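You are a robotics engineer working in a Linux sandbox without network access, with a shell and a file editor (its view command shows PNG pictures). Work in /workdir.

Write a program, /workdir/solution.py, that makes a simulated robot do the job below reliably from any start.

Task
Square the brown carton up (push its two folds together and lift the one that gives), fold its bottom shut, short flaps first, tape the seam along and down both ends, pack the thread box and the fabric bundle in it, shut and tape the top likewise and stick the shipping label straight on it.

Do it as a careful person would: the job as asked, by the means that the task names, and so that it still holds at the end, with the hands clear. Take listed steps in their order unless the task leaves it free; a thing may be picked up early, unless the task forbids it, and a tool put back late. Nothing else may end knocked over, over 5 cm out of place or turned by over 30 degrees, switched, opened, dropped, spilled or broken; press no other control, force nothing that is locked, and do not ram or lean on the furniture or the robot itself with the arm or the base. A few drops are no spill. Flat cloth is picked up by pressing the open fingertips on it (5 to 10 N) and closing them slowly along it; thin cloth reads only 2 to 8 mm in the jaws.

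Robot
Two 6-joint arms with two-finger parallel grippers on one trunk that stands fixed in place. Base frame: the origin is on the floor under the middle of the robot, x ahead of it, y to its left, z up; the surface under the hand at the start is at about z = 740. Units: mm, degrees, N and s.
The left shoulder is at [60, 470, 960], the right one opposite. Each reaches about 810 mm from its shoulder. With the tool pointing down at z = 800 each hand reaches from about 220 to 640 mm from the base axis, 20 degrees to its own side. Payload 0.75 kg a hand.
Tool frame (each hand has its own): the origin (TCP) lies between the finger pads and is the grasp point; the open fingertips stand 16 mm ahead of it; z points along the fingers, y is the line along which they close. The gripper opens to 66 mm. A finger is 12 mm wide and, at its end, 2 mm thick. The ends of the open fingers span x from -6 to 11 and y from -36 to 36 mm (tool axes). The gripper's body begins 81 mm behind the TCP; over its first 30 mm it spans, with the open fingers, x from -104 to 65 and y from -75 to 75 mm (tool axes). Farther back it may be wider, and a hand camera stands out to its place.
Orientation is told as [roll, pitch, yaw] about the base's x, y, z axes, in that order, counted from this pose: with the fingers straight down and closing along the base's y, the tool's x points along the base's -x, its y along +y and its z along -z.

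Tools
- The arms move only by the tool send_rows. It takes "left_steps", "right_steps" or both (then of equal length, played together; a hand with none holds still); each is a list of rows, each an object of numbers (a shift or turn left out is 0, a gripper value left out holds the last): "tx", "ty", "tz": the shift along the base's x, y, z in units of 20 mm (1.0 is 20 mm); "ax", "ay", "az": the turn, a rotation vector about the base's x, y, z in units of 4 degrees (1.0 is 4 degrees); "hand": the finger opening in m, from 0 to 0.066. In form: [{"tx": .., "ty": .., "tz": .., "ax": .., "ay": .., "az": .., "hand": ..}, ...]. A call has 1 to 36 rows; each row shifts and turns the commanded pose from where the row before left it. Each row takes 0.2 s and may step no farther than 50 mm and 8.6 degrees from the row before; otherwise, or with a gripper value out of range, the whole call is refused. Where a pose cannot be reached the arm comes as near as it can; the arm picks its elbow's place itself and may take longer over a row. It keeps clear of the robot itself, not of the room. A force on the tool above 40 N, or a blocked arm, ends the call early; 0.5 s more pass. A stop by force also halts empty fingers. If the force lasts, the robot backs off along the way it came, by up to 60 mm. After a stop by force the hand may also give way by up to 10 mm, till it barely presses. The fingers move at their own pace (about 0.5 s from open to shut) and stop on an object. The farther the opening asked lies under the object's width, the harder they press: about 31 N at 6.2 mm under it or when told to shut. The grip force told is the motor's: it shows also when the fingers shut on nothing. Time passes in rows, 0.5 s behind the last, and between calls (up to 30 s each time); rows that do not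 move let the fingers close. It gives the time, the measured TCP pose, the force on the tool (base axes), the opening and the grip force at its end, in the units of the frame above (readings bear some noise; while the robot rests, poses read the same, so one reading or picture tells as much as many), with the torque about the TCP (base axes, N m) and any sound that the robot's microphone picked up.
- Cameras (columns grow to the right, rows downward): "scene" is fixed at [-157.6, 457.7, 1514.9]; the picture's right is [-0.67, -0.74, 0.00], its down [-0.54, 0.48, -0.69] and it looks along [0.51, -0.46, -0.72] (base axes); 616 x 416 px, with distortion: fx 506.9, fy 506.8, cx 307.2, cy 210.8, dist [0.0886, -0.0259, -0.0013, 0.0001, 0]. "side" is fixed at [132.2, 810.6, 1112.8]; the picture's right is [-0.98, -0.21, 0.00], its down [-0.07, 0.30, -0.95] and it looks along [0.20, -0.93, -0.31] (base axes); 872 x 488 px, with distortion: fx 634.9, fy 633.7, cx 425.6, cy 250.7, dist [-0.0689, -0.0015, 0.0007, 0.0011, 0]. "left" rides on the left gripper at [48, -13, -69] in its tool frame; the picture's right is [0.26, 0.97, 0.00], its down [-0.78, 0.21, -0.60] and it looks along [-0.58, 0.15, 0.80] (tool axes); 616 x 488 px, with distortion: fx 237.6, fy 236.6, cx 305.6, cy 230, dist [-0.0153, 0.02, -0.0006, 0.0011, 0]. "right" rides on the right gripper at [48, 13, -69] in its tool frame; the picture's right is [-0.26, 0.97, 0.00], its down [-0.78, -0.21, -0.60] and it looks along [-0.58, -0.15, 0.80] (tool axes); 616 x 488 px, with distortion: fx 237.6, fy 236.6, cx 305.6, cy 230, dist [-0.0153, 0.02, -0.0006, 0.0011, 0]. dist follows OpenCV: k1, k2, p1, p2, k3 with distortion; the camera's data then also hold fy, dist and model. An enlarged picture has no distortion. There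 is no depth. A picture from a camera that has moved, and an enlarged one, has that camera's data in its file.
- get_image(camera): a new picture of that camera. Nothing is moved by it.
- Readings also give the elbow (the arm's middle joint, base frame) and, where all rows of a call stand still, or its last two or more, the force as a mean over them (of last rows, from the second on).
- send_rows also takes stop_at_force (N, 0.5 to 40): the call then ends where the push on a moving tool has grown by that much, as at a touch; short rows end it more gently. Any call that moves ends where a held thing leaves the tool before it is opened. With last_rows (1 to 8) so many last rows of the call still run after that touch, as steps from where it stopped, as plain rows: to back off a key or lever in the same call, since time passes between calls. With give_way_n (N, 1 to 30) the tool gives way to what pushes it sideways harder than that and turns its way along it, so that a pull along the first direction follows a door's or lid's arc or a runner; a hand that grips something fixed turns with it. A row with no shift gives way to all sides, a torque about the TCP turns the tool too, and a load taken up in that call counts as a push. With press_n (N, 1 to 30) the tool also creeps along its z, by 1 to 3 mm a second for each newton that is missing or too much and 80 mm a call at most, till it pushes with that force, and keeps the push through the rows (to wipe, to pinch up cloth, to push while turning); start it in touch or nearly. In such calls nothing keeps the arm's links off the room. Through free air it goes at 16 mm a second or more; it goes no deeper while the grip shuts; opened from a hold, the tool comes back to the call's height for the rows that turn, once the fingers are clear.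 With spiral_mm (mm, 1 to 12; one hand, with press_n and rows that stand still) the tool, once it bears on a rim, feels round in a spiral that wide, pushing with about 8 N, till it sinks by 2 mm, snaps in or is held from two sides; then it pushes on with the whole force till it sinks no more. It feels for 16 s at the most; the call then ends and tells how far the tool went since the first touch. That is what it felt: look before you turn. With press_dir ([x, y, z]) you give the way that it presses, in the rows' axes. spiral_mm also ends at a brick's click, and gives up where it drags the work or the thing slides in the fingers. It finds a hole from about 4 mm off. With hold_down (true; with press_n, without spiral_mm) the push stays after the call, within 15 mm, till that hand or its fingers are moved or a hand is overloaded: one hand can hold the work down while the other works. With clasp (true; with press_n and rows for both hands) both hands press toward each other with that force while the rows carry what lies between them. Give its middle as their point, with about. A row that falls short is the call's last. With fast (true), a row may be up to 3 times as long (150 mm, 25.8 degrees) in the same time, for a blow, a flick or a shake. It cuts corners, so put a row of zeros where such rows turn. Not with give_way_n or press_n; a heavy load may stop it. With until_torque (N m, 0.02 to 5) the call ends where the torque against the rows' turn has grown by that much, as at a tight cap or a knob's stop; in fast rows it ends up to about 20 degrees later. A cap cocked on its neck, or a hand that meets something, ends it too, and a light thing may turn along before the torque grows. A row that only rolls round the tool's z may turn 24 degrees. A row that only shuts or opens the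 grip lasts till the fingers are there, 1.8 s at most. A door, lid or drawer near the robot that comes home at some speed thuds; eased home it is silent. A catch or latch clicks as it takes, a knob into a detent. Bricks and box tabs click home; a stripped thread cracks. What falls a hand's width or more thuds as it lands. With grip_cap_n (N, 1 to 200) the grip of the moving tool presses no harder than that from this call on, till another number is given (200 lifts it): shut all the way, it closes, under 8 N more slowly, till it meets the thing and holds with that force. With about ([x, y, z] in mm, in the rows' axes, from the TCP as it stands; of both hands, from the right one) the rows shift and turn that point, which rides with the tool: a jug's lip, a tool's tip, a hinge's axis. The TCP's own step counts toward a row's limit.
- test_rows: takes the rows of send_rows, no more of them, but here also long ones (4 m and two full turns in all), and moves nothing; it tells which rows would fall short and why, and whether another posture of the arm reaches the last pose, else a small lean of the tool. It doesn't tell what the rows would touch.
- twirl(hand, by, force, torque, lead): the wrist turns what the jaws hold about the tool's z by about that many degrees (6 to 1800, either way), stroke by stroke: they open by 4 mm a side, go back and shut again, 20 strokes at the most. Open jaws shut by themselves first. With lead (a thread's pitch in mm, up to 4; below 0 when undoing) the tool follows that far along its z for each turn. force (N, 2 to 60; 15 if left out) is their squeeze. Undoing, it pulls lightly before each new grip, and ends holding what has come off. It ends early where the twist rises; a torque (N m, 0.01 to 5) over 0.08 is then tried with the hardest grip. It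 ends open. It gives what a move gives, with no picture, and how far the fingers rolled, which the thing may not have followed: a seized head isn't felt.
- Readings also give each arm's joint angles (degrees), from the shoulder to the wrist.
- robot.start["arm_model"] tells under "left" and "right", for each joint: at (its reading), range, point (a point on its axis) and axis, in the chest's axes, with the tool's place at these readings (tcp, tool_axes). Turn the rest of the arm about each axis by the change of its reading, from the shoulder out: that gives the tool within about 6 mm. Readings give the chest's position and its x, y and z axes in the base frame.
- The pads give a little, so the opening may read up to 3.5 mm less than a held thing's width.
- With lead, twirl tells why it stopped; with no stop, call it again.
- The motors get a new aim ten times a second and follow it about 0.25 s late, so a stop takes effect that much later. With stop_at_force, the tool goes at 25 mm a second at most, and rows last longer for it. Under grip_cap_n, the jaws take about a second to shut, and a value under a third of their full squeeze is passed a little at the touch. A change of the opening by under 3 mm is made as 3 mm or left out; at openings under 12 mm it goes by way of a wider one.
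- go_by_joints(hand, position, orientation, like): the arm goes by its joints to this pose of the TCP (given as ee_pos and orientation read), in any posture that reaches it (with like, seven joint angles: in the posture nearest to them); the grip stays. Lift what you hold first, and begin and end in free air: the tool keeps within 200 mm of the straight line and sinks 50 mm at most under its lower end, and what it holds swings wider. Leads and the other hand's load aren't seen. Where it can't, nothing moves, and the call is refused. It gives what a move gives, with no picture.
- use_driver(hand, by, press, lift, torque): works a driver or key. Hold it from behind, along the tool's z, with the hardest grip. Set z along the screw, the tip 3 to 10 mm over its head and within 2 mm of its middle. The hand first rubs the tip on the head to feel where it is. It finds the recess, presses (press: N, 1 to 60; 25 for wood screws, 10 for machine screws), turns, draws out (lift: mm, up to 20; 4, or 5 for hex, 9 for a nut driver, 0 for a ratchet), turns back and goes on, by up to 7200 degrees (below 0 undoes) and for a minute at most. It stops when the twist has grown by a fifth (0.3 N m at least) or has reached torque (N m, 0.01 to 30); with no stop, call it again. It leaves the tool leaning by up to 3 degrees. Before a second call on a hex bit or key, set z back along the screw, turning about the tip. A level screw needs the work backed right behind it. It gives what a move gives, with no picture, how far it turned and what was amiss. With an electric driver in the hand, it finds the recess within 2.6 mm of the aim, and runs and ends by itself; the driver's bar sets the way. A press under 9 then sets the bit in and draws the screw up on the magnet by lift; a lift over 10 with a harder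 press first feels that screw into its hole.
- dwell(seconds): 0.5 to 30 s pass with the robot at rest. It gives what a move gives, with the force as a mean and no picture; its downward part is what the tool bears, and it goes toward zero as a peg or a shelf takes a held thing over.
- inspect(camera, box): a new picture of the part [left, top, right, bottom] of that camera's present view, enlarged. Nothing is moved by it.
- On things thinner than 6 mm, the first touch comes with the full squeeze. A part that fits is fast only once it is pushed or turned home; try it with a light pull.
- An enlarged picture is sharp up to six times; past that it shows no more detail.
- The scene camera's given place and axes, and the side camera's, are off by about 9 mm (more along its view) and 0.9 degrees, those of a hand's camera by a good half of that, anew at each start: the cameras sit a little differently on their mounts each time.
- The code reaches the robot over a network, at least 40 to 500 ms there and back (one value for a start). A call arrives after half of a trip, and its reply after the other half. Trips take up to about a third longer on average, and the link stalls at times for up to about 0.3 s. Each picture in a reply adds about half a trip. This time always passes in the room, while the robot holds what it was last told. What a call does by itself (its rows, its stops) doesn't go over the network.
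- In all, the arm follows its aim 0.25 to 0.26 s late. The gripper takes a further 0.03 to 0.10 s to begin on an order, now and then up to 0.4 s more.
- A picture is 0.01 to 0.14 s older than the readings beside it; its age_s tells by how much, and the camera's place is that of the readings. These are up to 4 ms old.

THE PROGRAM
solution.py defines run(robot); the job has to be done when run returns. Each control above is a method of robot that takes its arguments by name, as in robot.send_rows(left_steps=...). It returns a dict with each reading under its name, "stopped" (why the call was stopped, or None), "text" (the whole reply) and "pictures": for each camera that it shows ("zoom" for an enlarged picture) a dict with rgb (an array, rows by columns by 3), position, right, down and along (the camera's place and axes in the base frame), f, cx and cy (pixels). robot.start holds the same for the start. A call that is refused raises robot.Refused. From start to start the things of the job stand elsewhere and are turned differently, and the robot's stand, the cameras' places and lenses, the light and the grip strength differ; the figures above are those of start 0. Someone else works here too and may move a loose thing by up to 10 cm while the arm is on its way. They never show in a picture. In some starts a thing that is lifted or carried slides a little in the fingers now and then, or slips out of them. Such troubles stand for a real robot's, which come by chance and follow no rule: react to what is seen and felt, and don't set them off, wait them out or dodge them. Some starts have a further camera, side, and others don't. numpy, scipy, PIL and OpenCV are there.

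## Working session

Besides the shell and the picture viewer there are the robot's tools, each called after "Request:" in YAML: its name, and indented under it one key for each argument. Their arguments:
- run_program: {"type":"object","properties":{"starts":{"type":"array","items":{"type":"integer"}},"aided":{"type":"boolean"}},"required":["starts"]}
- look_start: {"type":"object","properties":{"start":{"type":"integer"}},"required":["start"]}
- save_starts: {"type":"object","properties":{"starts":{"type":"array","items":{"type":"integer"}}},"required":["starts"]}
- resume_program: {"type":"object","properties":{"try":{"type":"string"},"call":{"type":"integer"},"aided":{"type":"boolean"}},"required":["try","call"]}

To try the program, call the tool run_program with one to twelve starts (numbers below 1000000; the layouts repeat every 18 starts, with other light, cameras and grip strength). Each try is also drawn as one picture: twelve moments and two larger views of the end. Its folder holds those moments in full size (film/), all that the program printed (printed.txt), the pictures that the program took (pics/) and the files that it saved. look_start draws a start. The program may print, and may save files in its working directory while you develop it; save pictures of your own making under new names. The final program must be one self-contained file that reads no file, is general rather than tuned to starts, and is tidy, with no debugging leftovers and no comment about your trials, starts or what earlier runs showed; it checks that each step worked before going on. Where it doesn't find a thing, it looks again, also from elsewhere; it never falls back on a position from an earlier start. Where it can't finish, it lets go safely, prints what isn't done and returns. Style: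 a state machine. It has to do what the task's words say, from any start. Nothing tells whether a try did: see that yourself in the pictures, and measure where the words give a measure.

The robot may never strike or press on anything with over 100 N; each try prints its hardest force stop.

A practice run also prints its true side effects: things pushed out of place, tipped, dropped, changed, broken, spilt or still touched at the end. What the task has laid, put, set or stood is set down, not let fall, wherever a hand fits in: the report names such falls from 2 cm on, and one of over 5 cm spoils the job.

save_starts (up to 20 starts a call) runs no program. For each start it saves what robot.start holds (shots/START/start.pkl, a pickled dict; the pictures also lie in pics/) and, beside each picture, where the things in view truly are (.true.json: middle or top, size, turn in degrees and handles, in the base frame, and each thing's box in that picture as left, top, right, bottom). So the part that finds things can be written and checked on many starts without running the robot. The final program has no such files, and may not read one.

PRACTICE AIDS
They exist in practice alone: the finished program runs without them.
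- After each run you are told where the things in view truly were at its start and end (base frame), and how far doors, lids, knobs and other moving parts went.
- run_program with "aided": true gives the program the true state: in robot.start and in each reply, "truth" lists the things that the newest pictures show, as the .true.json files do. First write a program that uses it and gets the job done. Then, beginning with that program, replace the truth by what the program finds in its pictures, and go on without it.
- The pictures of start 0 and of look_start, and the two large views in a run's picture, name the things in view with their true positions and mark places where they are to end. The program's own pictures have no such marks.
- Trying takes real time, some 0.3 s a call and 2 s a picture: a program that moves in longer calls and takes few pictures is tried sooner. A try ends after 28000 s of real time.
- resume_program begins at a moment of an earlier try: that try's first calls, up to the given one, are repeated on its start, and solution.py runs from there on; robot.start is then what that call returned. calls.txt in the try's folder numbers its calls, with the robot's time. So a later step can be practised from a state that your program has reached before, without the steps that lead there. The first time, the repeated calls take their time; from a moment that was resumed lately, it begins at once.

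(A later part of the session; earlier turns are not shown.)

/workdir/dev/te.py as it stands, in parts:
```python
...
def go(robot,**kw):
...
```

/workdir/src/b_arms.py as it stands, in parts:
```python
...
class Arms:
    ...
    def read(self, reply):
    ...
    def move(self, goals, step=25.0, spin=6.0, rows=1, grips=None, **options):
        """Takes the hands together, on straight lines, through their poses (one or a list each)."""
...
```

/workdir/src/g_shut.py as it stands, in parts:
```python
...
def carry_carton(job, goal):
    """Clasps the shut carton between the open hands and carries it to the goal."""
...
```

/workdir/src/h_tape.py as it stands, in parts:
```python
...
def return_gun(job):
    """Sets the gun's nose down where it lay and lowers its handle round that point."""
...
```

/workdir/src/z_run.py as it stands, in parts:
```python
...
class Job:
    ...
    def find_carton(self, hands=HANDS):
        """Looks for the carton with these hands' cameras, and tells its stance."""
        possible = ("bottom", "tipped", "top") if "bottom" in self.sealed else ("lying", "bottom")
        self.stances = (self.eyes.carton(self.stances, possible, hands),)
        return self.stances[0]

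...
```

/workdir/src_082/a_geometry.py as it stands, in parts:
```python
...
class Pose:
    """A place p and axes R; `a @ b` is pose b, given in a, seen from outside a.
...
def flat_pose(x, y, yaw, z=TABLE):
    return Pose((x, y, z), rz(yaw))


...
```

```bash
cd /workdir; cat src/h_tape.py
```

```text
# ---------------------------------------------------------------- taping

SEAM_END = HALF[0] + CARD + ROLLER_RADIUS  # the roller's middle, as it touches an end wall
FAR_LEG, NEAR_LEG = 44.0, 38.0             # so far the roller is told down each end; at the near one it overshoots
ROLLING_PUSH = 12.5


def gun_hold(pitch=GUN_PITCH, tcp=(-61, -18, 0)):
    """The tool in the gun's frame: on the handle, with the camera toward the nose."""
    return Pose(tcp, ry(-pitch) @ DOWN @ rz(180))


def rollable(hand, pose, limit=168.0):
    """The pose, rolled just enough about the fingers for the wrist to reach it."""
    q = inverse(hand, pose)
    return pose if q is None else pose @ Pose(R=rz(-SIDE[hand] * (np.clip(q[5], -limit, limit) - q[5])))


def gun_at(box, x, z, tilt, y=0.0):
    """The gun's pose with the roller's middle x along the seam and z over the top."""
    return box @ Pose((x, y, z + CARD), ry(tilt) @ NOSE_DOWN) @ Pose(-ROLLER)


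def rolling(hold, box, x, z, tilt, y=0.0, push=(0, 0)):
    """The hand's pose for that, pushing along and up.

    It allows for the gun twisting about the fingers under load, and for its straying to the right as it comes nearer.
    """
    gun = gun_at(box, x, z, tilt, y + 5 * ramp(-x, -40, SEAM_END))
    hand = gun @ hold
    force = box.R @ (push[0], 0, push[1])
    load = hand.pushing(force, gun(ROLLER)).push + hand.pushing(GUN_WEIGHT * EZ, gun(GUN_BALANCE)).push
    twist = np.clip(0.007 * load[3:] @ hand.R[:, 2], -6, 6)
    return (hand @ Pose(R=rz(twist))).pushing(force, gun(ROLLER))


def in_gun_reach(box):
    """Whether the gun can be taken from end to end of a carton that stands so."""
    stations = ((SEAM_END + 14, -FAR_LEG, -11), (SEAM_END + 4, 24, -15), (-SEAM_END, -NEAR_LEG, -68))
    return min(ease("right", rolling(gun_hold(), box, *station)) for station in stations) > 9 and not astray(box, 60, 18)


def gun_grip(lying):
    """The hand on the handle of the gun as it lies."""
    return rollable("right", lying @ gun_hold(5, (-48, -17, 5)))


def holds_gun(job):
    return 15 < job.arms.opening["right"] < 36


def gun_aloft(job):
    """Two poses high over the gun's place: as it was picked up, and turned for the seam."""
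    high = gun_grip(job.gun_home).shifted(230 * EZ)
    return high, Pose(high.p + 40 * EZ, axes(-EZ, y=rolling(job.gun_hold, work_place(0), 0, 0, 0).R[:, 1]))


def pick_up_gun(job):
    """In a light grip the gun tips as it is lifted, nose down, until its handle rests against the hand."""
    arms = job.arms
    lying = job.approach("tape gun", lambda: {"right": gun_grip(job.eyes.pose("tape gun")).shifted(65 * EZ)}, {"right": 56})
    job.gun_home = job.gun_home or lying
    job.must(arms.move({"right": gun_grip(lying)}, step=9), "met something at the tape gun")
    arms.grip({"right": 0}, rows=7, grip_cap_n=12)
    job.note("gripped")
    job.must(holds_gun(job), "missed the tape gun")
    arms.carry("right", GUN_WEIGHT, gun_hold().inv()(GUN_BALANCE))
    job.must(arms.shift({"right": 230 * EZ}, step=14), "could not lift the tape gun")
    arms.grip({"right": 0}, grip_cap_n=200)
    job.note("up")
    job.gun_hold = job.eyes.gun_hold()


def take_gun(job):
    """Finds the tape gun and picks it up."""
    job.eyes.thing("tape gun", "right")
    pick_up_gun(job)
    return line_up_gun


def fetch_gun(job):
    """Brings a gun that has slipped away back to its place; the carton is moved if it is in the way of that."""
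    lying = job.eyes.thing("tape gun", "right")
    if max(lying.gap(job.gun_home) / vec(20, 12)) < 1:
        job.gun_home = None
        return look_at_carton
    if job.arms.room_from_carton([gun_grip(lying).shifted(height * EZ) for height in (0, 65)]) < 15:
        goals = [flat_pose(x, y, -23, job.box.p[2]) for x, y in ((350, 30), (450, 40), (380, -70))]
        carry_carton(job, max(goals, key=lambda goal: goal.gap(gun_grip(lying))[0]))
        return look_at_carton
    pick_up_gun(job)
    job.arms.shift({"right": 60 * EZ})
    return return_gun


class Roller:
    """Steers the tape gun's roller over the carton, which the left hand holds down.

    A station is the roller's x, z and tilt, and its push along and up. All is told in the carton's frame.
    """

    def __init__(self, job):
        self.job, self.arms, self.box, self.holding = job, job.arms, job.box, job.arms.aim["left"]
        self.nearest = self.box.inv()(job.arms.tip("left"))[0] + 40  # that the roller may come to the left fingertips
        self.gun = self.lag = None

    def go(self, *stations, step=5, steer=(0, 0, 0)):
        """Goes through the stations. What the roller then lags along the axes to steer is made up on the next way."""
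        arms, box = self.arms, self.box
        right = [rolling(self.job.gun_hold, box, x, z, tilt, push=push) for x, z, tilt, *push in stations]
        left = [self.holding.pushing(self.holding.push[:3] - 0.6 * along * (abs(along) > 2) * box.R[:, 0]) for *_, along, _ in stations]
        self.job.must(arms.move({"left": left, "right": right}, step=step, spin=3), "the tape gun was stopped on the carton")
        wanted = gun_at(box, *stations[-1][:3])
        self.gun = arms.at["right"] @ right[-1].inv() @ wanted
        self.lag = (wanted(ROLLER) - self.gun(ROLLER)) @ box.R
        arms.drives["right"].bias.p += box.R @ (0.85 * np.clip(self.lag, -14, 14) * steer)

    def reach(self, station, steer, step=5):
        """Goes to a station and corrects the roller's place there."""
        for _ in range(3):
            self.go(station, step=step, steer=steer)
            if np.abs(self.lag * steer).max() < 3:
                return

    def roll(self, x, tilt=-15):
        """Rolls along the seam."""
        self.go((x, ROLLER_RADIUS, tilt, -1, -ROLLING_PUSH), step=8, steer=(0.7, 1, 0))

    def stick(self, x, z, tilt, way):
        """Presses on an end wall harder and harder till the tape is heard; gives the push with which to roll on."""
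        self.arms.sounds.clear()
        for push in (5, 6, 7, 8):
            self.go((x, z, tilt, push * way, 0), steer=(0, 0.5, 0.5))
            if "rip" in self.arms.sounds or self.lag[0] * way < -16:
                break
        return (push + 1.5) * way

    def look(self, axes=(1, 1, 1)):
        """Corrects the carton's place by where the roller is seen on it. Gives the error, or None if it isn't seen."""
        error = self.job.eyes.gun_error(self.box, self.gun)
        if error is not None:
            self.box = self.box.shifted(-self.box.R @ (error * axes))
        return error

    def listen(self, where):
        """The tape rips as it is laid, and snaps if it parts."""
        self.job.must("rip" in self.arms.sounds and "snap" not in self.arms.sounds, "the tape did not stick " + where)
        self.arms.sounds.clear()


def line_up_gun(job):
    """Holds the roller over the seam in sight of the left camera, until it is seen where it is meant to be."""
    arms = job.arms
    roller = job.roller = Roller(job)
    job.strip_sounded_right[job.end] = False
    arms.swing({"right": gun_aloft(job)[1]})
    arms.swing({"right": rolling(job.gun_hold, job.box, 75, 55, -15, -140)})
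    job.must(arms.move({"right": rolling(job.gun_hold, job.box, 65, 40, -15)}, step=15), "met something over the carton")
    arms.settle(["right"])
    job.gun_hold = job.eyes.gun_hold()
    for attempt in range(4):
        roller.reach((roller.nearest + 14, 26, -15, 0, 0), (1, 1, 1), step=8)
        error = roller.look()
        job.note("hover")
        if error is not None and np.abs(error).max() < 5 + 2 * attempt:
            return tape_far_half
    raise Trouble("the roller is not seen over the seam")


def tape_far_half(job):
    """Starts the strip on the far end, and rolls it up and along the seam as far as the left fingers."""
    arms, roller, end = job.arms, job.roller, SEAM_END
    roller.go((end + 16, 26, -13, 0, 0), (end + 16, -FAR_LEG, -11, 0, 0), step=12)
    arms.settle(["right"])
    roller.reach((end + 8, -FAR_LEG, -11, 0, 0), (0, 1, 1))
    job.note("ready")
    roller.go((end, -FAR_LEG, -11, 0, 0))
    push = roller.stick(end, -FAR_LEG, -11, -1)
    job.note("on far")
    roller.go((end, -26, -12, push, 0), steer=(0, 1, 1))
    roller.reach((end, -10, -13, push, 0), (0, 1, 1))
    job.note("far top")
    roller.listen("to the far end")
    roller.go((end + 5, -6, -15, 0, 0), (end + 5, 24, -15, 0, 0), step=10)
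    arms.settle(["right"])
    roller.reach((93, 22, -15, 0, 0), (1, 1, 1), step=10)
    job.note("over")
    roller.go((93, ROLLER_RADIUS, -15, 0, -5), steer=(1, 1, 0))
    job.must(roller.lag[2] < 12, "the roller missed the top")
    roller.box = roller.box.shifted(-0.7 * roller.lag[2] * EZ)
    roller.reach((93, ROLLER_RADIUS, -15, 0, -ROLLING_PUSH), (1, 1, 0))
    job.note("on top")
    roller.roll(72)
    for x in (roller.nearest + 22, roller.nearest):
        roller.roll(x)
        roller.look((0.5, 1, 0))
    job.note("mid")
    roller.listen("along the seam")
    return tape_near_half


def tape_near_half(job):
    """The left hand moves aside; the strip goes on along the seam and down the near end, and is cut off there."""
    arms, roller, box, end = job.arms, job.roller, job.box, SEAM_END
    side = box @ tool((0, 56, CARD), leaning(EY, 50, EY))
    arms.move({"left": Pose(roller.holding.p + box.R @ (-45, 25, 50), roller.holding.R)}, step=12)
    arms.swing({"left": Pose(box((-80, 130, 80)), roller.holding.toward(side, 0.5).R)})
    arms.swing({"left": side.shifted(box.R @ (0, 25, 45))})
    arms.move({"left": side.shifted(20 * EZ)})
    arms.settle(["left"])
    roller.holding = side.pushing(-15 * EZ)
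    job.must(arms.move({"left": roller.holding}, step=8), "could not hold the carton")
    job.note("side")
    for x, tilt in ((-8, -15), (-40, -17), (-72, -20), (-96, -25)):
        roller.roll(x, tilt)
    job.note("off")
    roller.listen("along the seam")
    roller.go((-105, ROLLER_RADIUS, -30, 0, 0), step=30)
    job.gun_hold = job.eyes.gun_hold()
    for _ in range(3):
        roller.go((-end - 10, 8, -45, 0, 0), (-end - 10, -12, -66, 0, 0), step=30)
        arms.settle(["right"])
        roller.reach((-end - 5, -12, -68, 0, 0), (0, 1, 1))
        job.note("round")
        job.must("snap" not in arms.sounds, "the tape parted at the near edge")
        roller.go((-end, -12, -68, 0, 0))
        push = roller.stick(-end, -12, -68, 1)
        job.note("edge")
        if roller.lag[0] > -16:
            break
        roller.go((-end + 10, 16, -60, 0, 0), step=12)  # it has climbed back onto the top
        roller.box = roller.box.shifted(-9 * EZ)
    roller.go((-end, -26, -68, push, 0), steer=(0, 1, 1))
    job.must(roller.lag[0] > -22, "the roller is not on the near end")
    job.note("half")
    roller.listen("to the near end")
    roller.go((-end, -NEAR_LEG, -68, push, 0), steer=(0, 1, 0))
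    job.note("wall")
    job.strip_sounded_right[job.end] = True
    if "snap" not in arms.sounds:
        roller.go((-end - 6, -NEAR_LEG - 6, -60, 0, 0), (-end - 24, -NEAR_LEG - 30, -36, 0, 0), step=10)
    job.note("cut")
    return leave_seam


def leave_seam(job):
    """Takes the gun off to the right of the carton, which the left hand holds down till then."""
    arms, box = job.arms, job.box
    if not holds_gun(job):
        return start_over
    x, y, z = (box.inv() @ arms.at["right"] @ job.gun_hold.inv())(ROLLER)
    if y > -130:
        arms.move({"left": arms.aim["left"].pushing(-17 * (arms.tip("left")[2] < box.p[2] + 20) * EZ)})
        off_wall = (12 * np.sign(x) * (abs(x) > HALF[0]), 0, 15)
        arms.move({"right": [arms.aim["right"].shifted(box.R @ off_wall).pushing(np.zeros(3)),
                             rolling(job.gun_hold, box, x + off_wall[0], 40, -25 if x < 0 else -12, -60)]}, step=15)
        arms.move({"right": rolling(job.gun_hold, box, 0.4 * x, 50, -10, -190),
                   "left": Pose(arms.aim["left"].p + box.R @ (0, 50, 70), arms.aim["left"].R)})
    return return_gun


def lift_gun(job):
    """Lifts the gun, if the hand still has it, so that it can be laid back."""
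    arms = job.arms
    if not holds_gun(job):
        return start_over
    arms.carry("right", GUN_WEIGHT, gun_hold().inv()(GUN_BALANCE))
    arms.shift({"right": max(TABLE + 250 - arms.at["right"].p[2], 20) * EZ}, step=14)
    arms.grip({"right": 0}, grip_cap_n=200)
    arms.settle(["right"])
    return return_gun


def return_gun(job):
    """Sets the gun's nose down where it lay and lowers its handle round that point."""
    arms = job.arms
    high, turned = gun_aloft(job)
    nose = job.gun_home((ROLLER[0] + ROLLER_RADIUS, 0, 0)) * (1, 1, 0) + (TABLE + 3) * EZ
    level = gun_grip(job.gun_home).shifted(job.gun_home.R @ (-10, 0, -2))

    def lowered(dip):
        return Pose(level.turned(job.gun_home.R @ (0, dip, 0), nose).p, level.R)

    arms.swing({"right": turned})
    arms.swing({"right": high})
    arms.move({"right": lowered(43).shifted(25 * EZ)})
    arms.settle(["right"])
    job.note("over")
    arms.move({"right": lowered(43)}, step=8, grips={"right": 0}, grip_cap_n=12)
    arms.carry("right", 1.5)
    job.must(arms.move({"right": [lowered(a) for a in range(40, -1, -4)]}, step=10), "could not lay the tape gun down")
    job.note("down")
    arms.carry("right", 0)
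    arms.grip({"right": 50}, grip_cap_n=200)
    arms.shift({"right": -70 * level.R[:, 2] + 60 * EZ}, step=20)
    job.note("laid")
    job.gun_home = None
    return look_at_carton
```

```bash
cd /workdir; cat src/i_pack.py src/j_label.py src/z_run.py
```

```text
# ---------------------------------------------------------------- turning over and packing

def facing_away(thing, hand):
    """The frame of a thing that looks the same from both ends, with its x away from a hand's shoulder."""
    return thing @ Pose(R=rz(180 * (thing.R[:, 0] @ (thing.p - shoulder(hand)) < 0)))


def tipping(start, goal, reach, stand):
    """The way of a carton's middle while it is tipped by 90 degrees, near side up, just over the table.

    It reaches so far ahead of its middle, and stands so far under it.
    """
    way = []
    for angle in np.arange(0, 91, 7.5):
        pose = start.toward(goal, angle / 90) @ Pose(R=ry(angle))
        pose.p[2] = TABLE + reach * sin(angle) + stand * cos(angle) + 15
        way.append(pose)
    return way + [way[-1].shifted(-17 * EZ)]


def side_flap_holds(span, height, pitch, splay):
    """Both hands' holds, from the lying carton's middle, on the two upright flaps at its near end."""
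    return {h: Pose((-106, SIDE[h] * (span + CARD / 2), height), axes((cos(pitch), 0, -sin(pitch)), x=-EZ))
            .turned(-SIDE[h] * splay * EZ, vec(-HEIGHT / 2, SIDE[h] * span, 0)) for h in HANDS}


def stand_up(job, holds, reach, stand, goal):
    """Stands the lying carton up on its far end."""
    arms = job.arms

    def middle():
        return flat_pose(*job.box.p[:2], job.box.yaw, TABLE + stand)

    def astride(hand, back=0.0):
        return middle() @ holds[hand].shifted(-SIDE[hand] * 9 * EY) @ Pose(-back * EZ)

    job.approach("carton", lambda: {h: astride(h, 55) for h in HANDS})
    lying = middle()
    job.must(arms.move({h: [astride(h), lying @ holds[h]] for h in HANDS}, step=10), "met something at the flaps")
    arms.grip(dict.fromkeys(HANDS, 0), rows=5)
    job.note("pinched")
    job.must(min(arms.opening.values()) > 1, "missed a flap")
    job.must(arms.move({h: [pose @ holds[h] for pose in tipping(lying, goal, reach, stand)] for h in HANDS}, step=14, spin=4),
             "could not stand the carton up")
    job.note("stood")
    arms.grip(dict.fromkeys(HANDS, 50))
    arms.shift({h: 50 * EZ + goal.R @ (-15, 10 * SIDE[h], 0) for h in HANDS})


def turn_over(job):
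    """Clasps the carton between the open hands and lays it on its far end."""
    arms = job.arms

    def middle():
        return job.box.shifted(-HEIGHT / 2 * EZ)

    def slanted(hand, slant):
        side = SIDE[hand]
        return tool((-42, side * (HALF[1] + CARD), 4),
                    axes((sin(slant), -side * cos(slant), 0), x=-vec(cos(slant), side * sin(slant), 0)))

    first = {h: easiest(h, [middle()], [slanted(h, s) for s in slants]) for h, slants in (("left", (28, 20, 36)), ("right", (10, 3, -4, 18)))}
    last = {"left": slanted("left", 28), "right": slanted("right", 20)}

    def clasp(hand, share, gap=0.0, push=0.0):
        pose = way[round(share * (len(way) - 1))] if share else middle()
        outward = SIDE[hand] * pose.R[:, 1]
        return (pose @ first[hand].toward(last[hand], share)).shifted(gap * outward).pushing(-push * outward)

    job.approach("carton", lambda: {h: clasp(h, 0, 35) for h in HANDS}, dict.fromkeys(HANDS, 56))
    job.stances = ("bottom", "tipped")
    way = [pose.shifted(3 * EZ) for pose in tipping(middle(), flat_pose(450, -30, -3), HALF[0] + CARD, HEIGHT / 2 + FLAP)]
    way[-1] = way[-2].shifted(-20 * EZ)
    job.must(arms.move({h: [clasp(h, 0), clasp(h, 0, push=9)] for h in HANDS}, step=8), "could not clasp the carton")
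    job.note("clasped")
    job.must(arms.move({h: [clasp(h, s, push=9) for s in np.linspace(0.01, 1, len(way))] for h in HANDS}, step=12, spin=4),
             "could not tip the carton")
    job.note("tipped")
    arms.move({h: [clasp(h, 1), clasp(h, 1, 35)] for h in HANDS}, step=10)
    return look_at_carton


def stand_on_bottom(job):
    """Takes the tipped carton by its long flaps and stands it on its taped bottom."""
    job.stances = ("tipped", "top")
    stand_up(job, side_flap_holds(HALF[1], 12, 20, 17), HEIGHT / 2 + CARD, HALF[0] + CARD, flat_pose(402, -30, -4))
    return look_at_carton


GOODS = {"thread box": ("left", vec(125, 52, 44)), "fabric bundle": ("right", vec(130, 54, 38))}


def still_to_pack(job):
    """The goods that are not in the carton: what was taken there counts once it has been seen in it."""
    job.packed |= {name for name in job.taken if job.eyes.shows_inside(name)}
    return [name for name in GOODS if name not in job.packed]


def pack(job):
    """Lays the next of the goods into the carton, lengthwise against the wall across from the hand."""
    arms = job.arms
    name = still_to_pack(job)[0]
    hand, size = GOODS[name]
    side = SIDE[hand]
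    hold = tool((0, 0, size[2] - 21), leaning(-EX, 12, -EX))

    def grip(height):
        return {hand: (facing_away(job.eyes.pose(name), hand) @ hold).shifted(height * EZ)}

    def inside(across, height, tilt):
        """The thing's underside so far across, and its lower edge so high over the floor."""
        lift = CARD - HEIGHT + height + size[1] / 2 * sin(tilt)
        return job.box @ Pose((-3, -side * across, lift), rx(-side * tilt)) @ hold

    job.eyes.thing(name, hand)
    job.approach(name, lambda: grip(70))
    job.must(arms.move(grip(0), step=8), "met something at the " + name)
    arms.grip({hand: 0}, rows=5)
    job.note("gripped")
    job.must(arms.opening[hand] > 35, "missed the " + name)
    job.taken[name] = grip(0)[hand]
    arms.carry(hand, 1.0)
    job.must(arms.shift({hand: 80 * EZ}, step=14), "could not lift the " + name)
    job.find_carton([other for other in HANDS if other != hand])
    arms.travel({hand: inside(0, 195, 10)}, margin=55)
    job.note("carried")
    job.must(arms.opening[hand] > 35, "lost the " + name)
    job.must(arms.move({hand: [inside(5, 95, 12), inside(42, 55, 20)]}, step=12), "could not get into the carton")
    job.must(arms.move({hand: inside(44, 8, 20)}, step=8), "could not lay the " + name + " down")
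    job.note("in")
    arms.carry(hand, 0)
    arms.grip({hand: size[1] + 10})
    job.note("let go")
    arms.move({hand: [inside(32, 50, 20), inside(5, 110, 12), inside(0, 170, 10)]}, step=12)
    return look_at_carton


def put_back(job):
    """Sets goods that a hand still has down where they were taken."""
    arms = job.arms
    for name, grip in job.taken.items():
        hand, size = GOODS[name]
        if name not in job.packed and 35 < arms.opening[hand] < size[1] + 4:
            arms.shift({hand: max(TABLE + 210 - arms.at[hand].p[2], 20) * EZ}, step=14)
            arms.travel({hand: grip.shifted(70 * EZ)}, margin=55)
            arms.move({hand: grip.shifted(2 * EZ)}, step=8)
    return start_over
# ---------------------------------------------------------------- the label

LABEL = vec(114, 76)  # its frame has its origin in its middle and x from the end that stands out of the feeder
PINCH = 14.0          # so much of it is between the fingers


def label_hold(slant, camera):
    """The left tool in the label's frame: the fingers over and under its free end."""
    ahead = rz(slant) @ (cos(25), 0, -sin(25))
    return tool((PINCH - LABEL[0] / 2, 0, 0), axes(ahead, x=camera * rz(slant) @ EY))


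def label_place(box):
    return box @ Pose((0, 30, CARD))


def lowering(box, hold, angle):
    """The left hand's pose while the label, stuck at its far end, rises to the fingers at this angle.

    A label that is held at a slant turns as it comes down, by a fifth of that slant.
    """
    place, free = label_place(box) @ Pose(R=rz(-heading(hold.R[:, 2]) / 5)), LABEL[0] - PINCH
    return (place @ hold).shifted(place.R @ (free * (1 - cos(angle)), 0, free * sin(angle) + 2))


def next_when_sealed(job):
    """The state that follows for the packed and taped carton; None when the job is done."""
    job.label = job.eyes.stuck_label()
    job.note("label %s" % (job.label and np.r_[job.box.inv()(job.label.p)[:2], wrap(job.label.yaw - job.box.yaw, 180)]))
    if not job.label:
        return shift_carton if astray(job.box, 50, 18) else take_label
    return None if job.wiped else wipe_label


def take_label(job):
    """Pinches the end of the label that stands out and draws it off the feeder."""
    arms = job.arms

    def grip(hold, along=0.0, up=0.0):
        label = facing_away(job.eyes.pose("label"), "left")
        return (label @ hold).shifted(label.R @ (along, 0, up))

    def merit(hold):
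        poses = [grip(hold, -45, 70), grip(hold), grip(hold, -100, 31), lowering(job.box, hold, 5)]
        poses += line(grip(hold, -100, 140), lowering(job.box, hold, 42).shifted(30 * EZ), 12)
        return min(25, *(ease("left", pose) for pose in poses)) - abs(heading(hold.R[:, 2])) / 3

    job.eyes.thing("label", "left")
    hold = job.label_hold = max((label_hold(slant, camera) for slant in range(-30, 31, 10) for camera in (1, -1)), key=merit)
    job.approach("label", lambda: {"left": grip(hold, -45, 70)}, {"left": 36})
    job.must(arms.move({"left": grip(hold, -35, 5)}, step=12), "met something at the label")
    arms.settle(["left"])
    job.note("pregrasp")
    job.must(arms.move({"left": grip(hold)}, step=6), "met something at the label")
    arms.grip({"left": 0})
    job.note("pinched")
    job.must(arms.move({"left": [grip(hold, -50, 6), grip(hold, -100, 31)]}, step=7), "could not draw the label off")
    job.note("drawn")
    return lift_label


def lift_label(job):
    """Lifts the label, which hangs from the fingers, higher than the carton."""
    arms = job.arms
    arms.shift({"left": max(job.box.p[2] + 120 - arms.tip("left")[2], 15) * EZ})
    arms.settle(["left"])
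    return carry_label


def carry_label(job):
    """Brings the label over its place."""
    job.find_carton(["right"])
    job.must(job.arms.move({"left": lowering(job.box, job.label_hold, 42).shifted(30 * EZ)}), "could not carry the label")
    job.arms.settle(["left"])
    job.note("label over")
    return lay_label


def label_finger(label, x, y=0.0, height=0.0, push=0.0):
    """The right hand's shut fingers on the label."""
    return (label @ tool((x, y, height), leaning(-EY, 28, -EY))).pushing(-push * EZ)


def lay_label(job):
    """Lays the label down from its far end, and holds it there while the left fingers leave it."""
    arms, place = job.arms, label_place(job.box)
    way = [lowering(job.box, job.label_hold, angle) for angle in (42, 34, 26, 18, 11, 5)]
    job.must(arms.move({"left": way}, step=7), "could not lay the label down")
    job.note("label laid")
    arms.travel({"right": label_finger(place, 40, 0, 30)}, grips={"right": 0})
    dabs = [(40, 0, 0), (40, 0, 0, 7), (40, 0, 14), (5, 0, 16), (5, 0, 0), (5, 0, 0, 7)]
    job.must(arms.move({"right": [label_finger(place, *spot) for spot in dabs]}, step=8), "could not press the label")
    job.note("pressed")
    arms.move({"left": way[-1].shifted(7 * EZ)}, rows=4, grips={"left": 14})
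    job.note("opened")
    arms.shift({"left": place.R @ (-35, 0, 3)}, step=5)
    job.note("out")
    arms.shift({"left": place.R @ (-40, 70, 70)})
    arms.move({"right": label_finger(place, 5, 0, 60)}, step=12)
    return look_at_carton


def wipe_label(job):
    """Strokes the label down from its middle to its ends and corners, while the left hand holds the carton."""
    arms = job.arms
    label = job.label @ Pose(R=rz(180 * (job.label.R[:, 0] @ job.box.R[:, 0] < 0)))
    holding = job.box @ tool((-90, 50, CARD), leaning(rz(30) @ EY, 50, -rz(30) @ EY))
    arms.travel({"left": holding.shifted(30 * EZ), "right": label_finger(label, 10, 0, 30)}, grips=dict.fromkeys(HANDS, 0))
    job.must(arms.move({"left": [holding, holding.pushing(-17 * EZ)]}, step=8), "could not hold the carton")
    strokes = []
    for x, y in ((-50, 0), (54, 0), (-50, 27), (-50, -27), (54, -27), (54, 27)):
        strokes += [label_finger(label, *spot) for spot in ((0, y / 3, 14), (0, y / 3, 0, 6), (x / 4, y, 0, 6), (x, y, 0, 6), (x, y, 14))]
    job.must(arms.move({"right": strokes}, step=14), "could not wipe the label on")
    job.note("wiped")
    arms.move({"left": holding.shifted((-30, 70, 70)), "right": arms.aim["right"].shifted((0, -80, 70))})
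    job.wiped = True
    return look_at_carton
# ---------------------------------------------------------------- the state machine

def look_at_carton(job):
    """Sees how far the job has got."""
    stance = job.find_carton()
    if stance == "lying":
        return next_when_lying(job)
    if stance == "tipped":
        return stand_on_bottom
    job.end = stance
    return next_when_standing(job)


def start_over(job):
    """Opens the fingers, draws the hands back along them and lifts them clear."""
    arms = job.arms
    for hand in HANDS:
        arms.carry(hand, 0)
    arms.move({h: Pose(arms.at[h].p, arms.at[h].R) for h in HANDS}, rows=4,
              grips={h: arms.opening[h] + 30 for h in HANDS}, grip_cap_n=200)
    for _ in range(2):
        if arms.shift({h: (-45 * arms.at[h].R[:, 2] + 30 * EZ) * (arms.tip(h)[2] < TABLE + 280) for h in HANDS}, step=12):
            break
    arms.settle(HANDS)
    return look_at_carton


# The state that follows a trouble in a state, if not start_over: what a hand holds is first set down.
AFTER_TROUBLE = {**dict.fromkeys((take_gun, fetch_gun, leave_seam, return_gun), lift_gun),
                 **dict.fromkeys((line_up_gun, tape_far_half, tape_near_half), leave_seam),
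                 pack: put_back, carry_label: lift_label, start_over: look_at_carton}
PATIENCE = {look_at_carton: 60, start_over: 30, snap_open: 12, place_flat: 12}  # how often a state is tried for an end of the carton, if not 7 times


class Job:
    """What the states share."""

    def __init__(self, robot):
        self.robot, self.arms = robot, Arms(robot)
        self.eyes = Eyes(robot, self.arms)
        self.stances, self.end, self.retries = ("lying",), "bottom", 0
        self.splayed, self.sealed, self.packed = set(), set(), set()
        self.strip_sounded_right, self.taken = {}, {}
        self.opening_place = self.gun_home = self.roller = self.label_hold = self.label = self.lost = None
        self.gun_hold, self.wiped = gun_hold(), False

    @property
    def box(self):
        return self.eyes.pose("carton")

    @property
    def wall(self):
        return max(self.eyes.seen["carton"].values[3], 0)

    @property
    def flaps(self):
        return dict(zip(FLAPS, self.eyes.seen["carton"].values[4:]))

    @staticmethod
    def must(worked, otherwise):
        if not worked:
            raise Trouble(otherwise)

    def find_carton(self, hands=HANDS):
        """Looks for the carton with these hands' cameras, and tells its stance."""
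        possible = ("bottom", "tipped", "top") if "bottom" in self.sealed else ("lying", "bottom")
        self.stances = (self.eyes.carton(self.stances, possible, hands),)
        return self.stances[0]

    def undone(self):
        steps = {"the bottom is not shut and taped": "bottom" in self.sealed,
                 **{"the %s is not packed" % name: name in self.packed for name in GOODS},
                 "the top is not shut and taped": "top" in self.sealed,
                 "the tape gun is not back in its place": not self.gun_home,
                 "the label is not stuck on": self.label and self.wiped,
                 "the label is not straight": not self.label or abs(wrap(self.label.yaw - self.box.yaw, 180)) < 10}
        return [step for step, done in steps.items() if not done]

    def approach(self, name, places, grips=None):
        """Takes the open hands to their places() near a thing, and looks at it again from there. Gives its pose.

        A thing that can't be seen from there is looked for anew, and trusted if that finds it where it was.
        """
        for _ in range(3):
            before, hands = self.eyes.pose(name), list(places())
            self.arms.travel(places(), dict.fromkeys(hands, WIDE))
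            if not self.eyes.again(name, hands):
                lost, self.lost = self.lost, before
                self.must(lost and lost.gap(before)[0] < 12, "the %s is no longer where it was" % name)
            if max(before.gap(self.eyes.pose(name)) / vec(18, 6)) < 1:
                self.must(self.arms.move(places(), rows=3, grips=grips), "met something near the " + name)
                self.arms.settle(hands)
                self.note("approached")
                return self.eyes.pose(name)
        raise Trouble("the %s does not keep still" % name)


def run(robot):
    job, state, visits, troubles, given_up = Job(robot), look_at_carton, Counter(), 0, False
    while state and not (given_up and state is look_at_carton):
        job.retries = visits[state, job.end]
        visits[state, job.end] += 1
        job.note(state)
        try:
            if job.retries >= PATIENCE.get(state, 7):
                given_up = True
                raise Trouble("tried too often")
            state = state(job)
        except (Trouble, robot.Refused, ValueError) as trouble:
            print("%s: %s" % (state.__name__, trouble))
            job.note("trouble")
            state, troubles = AFTER_TROUBLE.get(state, start_over), troubles + 1
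            given_up = given_up or troubles > 20
    print("Not done: " + "; ".join(job.undone()) if job.undone() else "Done.")
```

```bash
cd /workdir; ls runs | tail -12; grep -E '^==' runs/084_start26/log.txt | tr '\n' ';'; echo; cat dev/ov.sh
```

```text
083_start17
083_start19
083_start21
083_start23
083_start24
083_start25
084_start20
084_start22
084_start26
084_start27
084_start28
084_start36
== look_at_carton # 0 t 0;== place_flat # 6 t 10;== look_at_carton # 14 t 26;== snap_open # 18 t 32;== look_at_carton # 38 t 69;== square_up # 42 t 74;== look_at_carton # 63 t 120;== stand_tube # 67 t 124;== look_at_carton # 77 t 151;== place_carton # 81 t 156;== look_at_carton # 93 t 190;== fold_short_flaps # 96 t 193;== look_at_carton # 109 t 227;== fold_long_flaps # 113 t 234;== hand_over # 130 t 286;== take_gun # 134 t 293;== line_up_gun # 147 t 324;== leave_seam # 163 t 343;== return_gun # 166 t 352;== look_at_carton # 174 t 372;== hold_shut # 178 t 380;== hand_over # 184 t 396;== take_gun # 188 t 403;== line_up_gun # 201 t 435;== tape_far_half # 209 t 449;== tape_near_half # 227 t 477;== leave_seam # 247 t 516;== return_gun # 250 t 524;== look_at_carton # 257 t 543;== turn_over # 261 t 550;== look_at_carton # 270 t 578;== stand_on_bottom # 274 t 587;== look_at_carton # 284 t 616;== place_carton # 288 t 621;== look_at_carton # 303 t 653;== pack # 306 t 657;== look_at_carton # 326 t 702;== pack # 330 t 707;== look_at_carton # 353 t 757;== fold_short_flaps # 357 t 762;== look_at_carton # 368 t 790;== fold_long_flaps # 371 t 796;== hand_over # 389 t 850;== take_gun # 394 t 858;== line_up_gun # 406 t 888;== tape_far_half # 418 t 908;== tape_near_half # 438 t 938;== leave_seam # 461 t 979;== return_gun # 464 t 987;== look_at_carton # 473 t 1008;== take_label # 477 t 1014;==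 lift_label # 487 t 1040;== carry_label # 488 t 1042;== lay_label # 493 t 1051;== look_at_carton # 500 t 1071;== wipe_label # 503 t 1076;== look_at_carton # 512 t 1115;
#!/bin/bash
for d in "$@"; do echo "--- $d"; grep -v '^  [a-zA-Z0-9]' $d/log.txt | grep -v '^   L\|^      T\|^   (no\|heard\|look_at_carton #' | sed 's/== //; s/ # [0-9]* t / /' | cut -c1-110 | tr '\n' ';'; echo; done
```

```bash
cd /workdir; cat > solution.py <<'E'
exec(open('/workdir/dev/ex.py').read())
def run(robot): go(robot,limit=4,seconds=1700,shots=('cut',),resume=('084_start26',406),until=(('take_label','top'),))
E
```

```text
(no output)
```

Request:
resume_program:
  try: "084_start26"
  call: 406
  aided: true

```text
start 26: the program ran to its end; ended at 1024 s after 75 calls; force stops 0; side effects: none; picture: runs/085_start26/film.png
truly, at the start (base frame, mm): brown carton middle [445.0, 10.0, 742.0], turned -90.0 degrees; thread box middle [351.0, 240.0, 762.0], turned 161.0 degrees; brown carton inside top [400.0, 10.0, 818.0], turned -90.0 degrees; fabric bundle middle [565.0, -490.0, 759.0], turned 2.0 degrees; shipping label middle [585.0, 275.0, 815.0], turned -90.0 degrees; brown carton back bottom flap middle [356.0, -140.0, 751.0], turned to 0.0 degrees (shut 90.0, open 0.0); brown carton right bottom flap middle [360.0, -170.0, 744.0], turned to -0.0 degrees (shut 90.0, open 0.0); brown carton back wall middle [445.0, -140.0, 751.0], turned to 178.0 degrees (shut 90.0, open 0.0); brown carton right wall middle [445.0, -170.0, 744.0], turned to 2.0 degrees (shut 90.0, open 0.0); brown carton front bottom flap middle [356.0, 10.0, 742.0], turned to 0.0 degrees (shut 90.0, open 0.0); brown carton left bottom flap middle [360.0, 40.0, 748.0], turned to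 0.0 degrees (shut 90.0, open 0.0); brown carton back top flap middle [534.0, -140.0, 751.0], turned to 0.0 degrees (shut 90.0, open 0.0); brown carton left wall middle [445.0, 40.0, 748.0], turned to 2.0 degrees (shut 90.0, open 0.0); brown carton front top flap middle [534.0, 10.0, 742.0], turned to 0.0 degrees (shut 90.0, open 0.0); brown carton left top flap middle [530.0, 40.0, 748.0], turned to 0.0 degrees (shut 90.0, open 0.0); red tape gun middle [474.0, -366.0, 769.0], turned 10.0 degrees
truly, at the end (base frame, mm): brown carton middle [382.0, -114.0, 792.0], turned 159.0 degrees; thread box middle [391.0, -83.0, 769.0], turned 163.0 degrees; brown carton inside top [409.0, -42.0, 748.0], turned 159.0 degrees; fabric bundle middle [420.0, -2.0, 766.0], turned -23.0 degrees; shipping label middle [585.0, 275.0, 815.0], turned -90.0 degrees; brown carton front top flap middle [395.0, -78.0, 843.0], turned to 90.2 degrees (shut 90.0, open 0.0); brown carton right top flap middle [346.0, -20.0, 839.0], turned to 90.0 degrees (shut 90.0, open 0.0); brown carton back top flap middle [427.0, -8.0, 843.0], turned to 90.3 degrees (shut 90.0, open 0.0); brown carton right wall middle [311.0, -5.0, 792.0], turned to 91.7 degrees (shut 90.0, open 0.0); brown carton left top flap middle [476.0, -66.0, 839.0], turned to 90.0 degrees (shut 90.0, open 0.0); brown carton back wall middle [440.0, 28.0, 792.0], turned to 88.3 degrees (shut 90.0, open 0.0); brown carton right bottom flap middle [346.0, -20.0, 745.0], turned to 89.7 degrees (shut 90.0, open 0.0); brown carton front bottom flap middle [395.0, -78.0, 742.0], turned to 90.0 degrees (shut 90.0, open 0.0); brown carton left wall middle [511.0, -81.0, 792.0], turned to 91.7 degrees (shut 90.0, open 0.0); brown carton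 back bottom flap middle [427.0, -8.0, 742.0], turned to 90.0 degrees (shut 90.0, open 0.0); brown carton left bottom flap middle [476.0, -66.0, 745.0], turned to 89.7 degrees (shut 90.0, open 0.0)
truly, parts that move: brown carton back bottom flap turns from 90 (shut) to 0 (open) degrees: 0 at the start, -49.4 to 90.4 on the way, 90 at the end; brown carton right bottom flap turns from 90 (shut) to 0 (open) degrees: -0 at the start, -17.9 to 135.8 on the way, 89.7 at the end; brown carton back wall turns from 90 (shut) to 0 (open) degrees: 178 at the start, 45 to 178 on the way, 88.3 at the end; brown carton right wall turns from 90 (shut) to 0 (open) degrees: 2 at the start, 2 to 135 on the way, 91.7 at the end; brown carton front bottom flap turns from 90 (shut) to 0 (open) degrees: 0 at the start, -71.3 to 90.3 on the way, 90 at the end; brown carton left bottom flap turns from 90 (shut) to 0 (open) degrees: 0 at the start, -19.3 to 132.3 on the way, 89.7 at the end; brown carton back top flap turns from 90 (shut) to 0 (open) degrees: 0 at the start, -48.7 to 90.3 on the way, 90.3 at the end; brown carton left wall turns from 90 (shut) to 0 (open) degrees: 2 at the start, 2 to 135 on the way, 91.7 at the end
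```

```bash
cd /workdir; cat > dev/rl.sh <<'E'
#!/bin/bash
for d in "$@"; do echo "--- $d"; grep -E '^  (on far|far top|on top|off|round|edge|half|wall|cut)#|^[a-z_]*: |^Done|^Not' $d/log.txt | sed 's/#[0-9]* lag.*| T//; s/psi.*box [0-9]* -*[0-9]* [0-9]* -*[0-9]*//' | tr '\n' ';' | tr -s ' '; echo; done
E
chmod +x dev/rl.sh; dev/ov.sh runs/085_*; grep -E '^  (on far|far top|on top|off|round|edge|half|wall|cut)#' runs/085_start26/log.txt; grep roller runs/085_start26/log.txt
```

```text
--- runs/085_start26
restored line_up_gun off ['0 0 0', '0 0 0'];line_up_gun 889;tape_far_half 907;tape_near_half 934;leave_seam 987;return_gun 995;take_label 1023;STOPPED;
  on far#18 lag 3 1 -1 Fl 0 -5 22 Fr 23 10 -2 | T 121 2 -41 psi -11 side 0 box 410 -43 842 -21 rip
  far top#20 lag 8 0 -2 Fl 1 -3 23 Fr 6 -3 -13 | T 122 5 -7 psi -15 side 1 box 410 -43 842 -21 rip rip rip
  on top#24 lag 1 1 1 Fl 1 2 23 Fr 2 3 12 | T 94 6 10 psi -15 side 2 box 410 -43 842 -21 rip
  off#39 lag -4 0 1 Fl -1 1 25 Fr 2 1 11 | T -91 3 10 psi -25 side 0 box 410 -43 842 -21 rip rip rip rip
  round#44 lag 0 -2 -1 Fl 0 1 26 Fr 1 3 0 | T -127 -2 -1 psi -69 side 0 box 410 -43 842 -21
  edge#47 lag -18 4 -9 Fl 9 -6 25 Fr -2 8 -6 | T -102 -6 12 psi -72 side -1 box 410 -43 842 -21
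  round#53 lag -1 0 -1 Fl -2 0 25 Fr 0 3 1 | T -127 -5 -12 psi -67 side 0 box 410 -43 842 -21
  edge#55 lag -3 3 1 Fl 7 -5 23 Fr -8 11 -10 | T -121 -5 -16 psi -67 side 1 box 410 -43 842 -21 rip
  half#56 lag -6 3 -6 Fl 8 -6 26 Fr -6 1 1 | T -122 -4 -27 psi -66 side 1 box 410 -43 842 -21 rip rip
  wall#57 lag -8 2 1 Fl 8 -6 26 Fr -4 -5 0 | T -121 0 -49 psi -65 side 1 box 411 -43 842 -21 rip
  cut#58 lag -1 -5 6 Fl -2 2 26 Fr -1 18 -8 | T -164 10 -80 psi -31 side 3 box 411 -43 842 -21 rip
   L1 roller est 25 2 26 err 4 0 -11 | T 29 6 16 psi -14 side 1 box 410 -43 842 -21
   L2 roller est 25 1 33 err 0 0 -1 | T 25 5 35 psi -14 side 1 box 410 -43 842 -21
   L3 roller est 34 -1 11 err -3 7 -8 | T 33 5 10 psi -14 side 1 box 410 -43 842 -21
   L4 roller est 9 0 11 err 2 -2 -5 | T 9 -1 11 psi -14 side 0 box 410 -43 842 -21
```

```bash
cd /workdir; cat > solution.py <<'E'
exec(open('/workdir/dev/ex.py').read())
def misplace(job):
    home=job.gun_home
    job.gun_home=flat_pose(home.p[0]-45,home.p[1]+90,home.yaw+25,home.p[2])
    job.arms.move({"left": Pose(job.arms.aim["left"].p + job.box.R @ (-40, 50, 70), job.arms.aim["left"].R)})
    return_gun(job); job.gun_home=home
    job.find_carton()
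    return push_away
def push_away(job):
    carry_carton(job,flat_pose(370,40,-5,job.box.p[2])); return look_at_carton
def run(robot): go(robot,limit=4,seconds=1700,shots=('slid','laid'),resume=('084_start26',406),first='misplace',until=(('take_gun','top'),))
E
```

```text
(no output)
```

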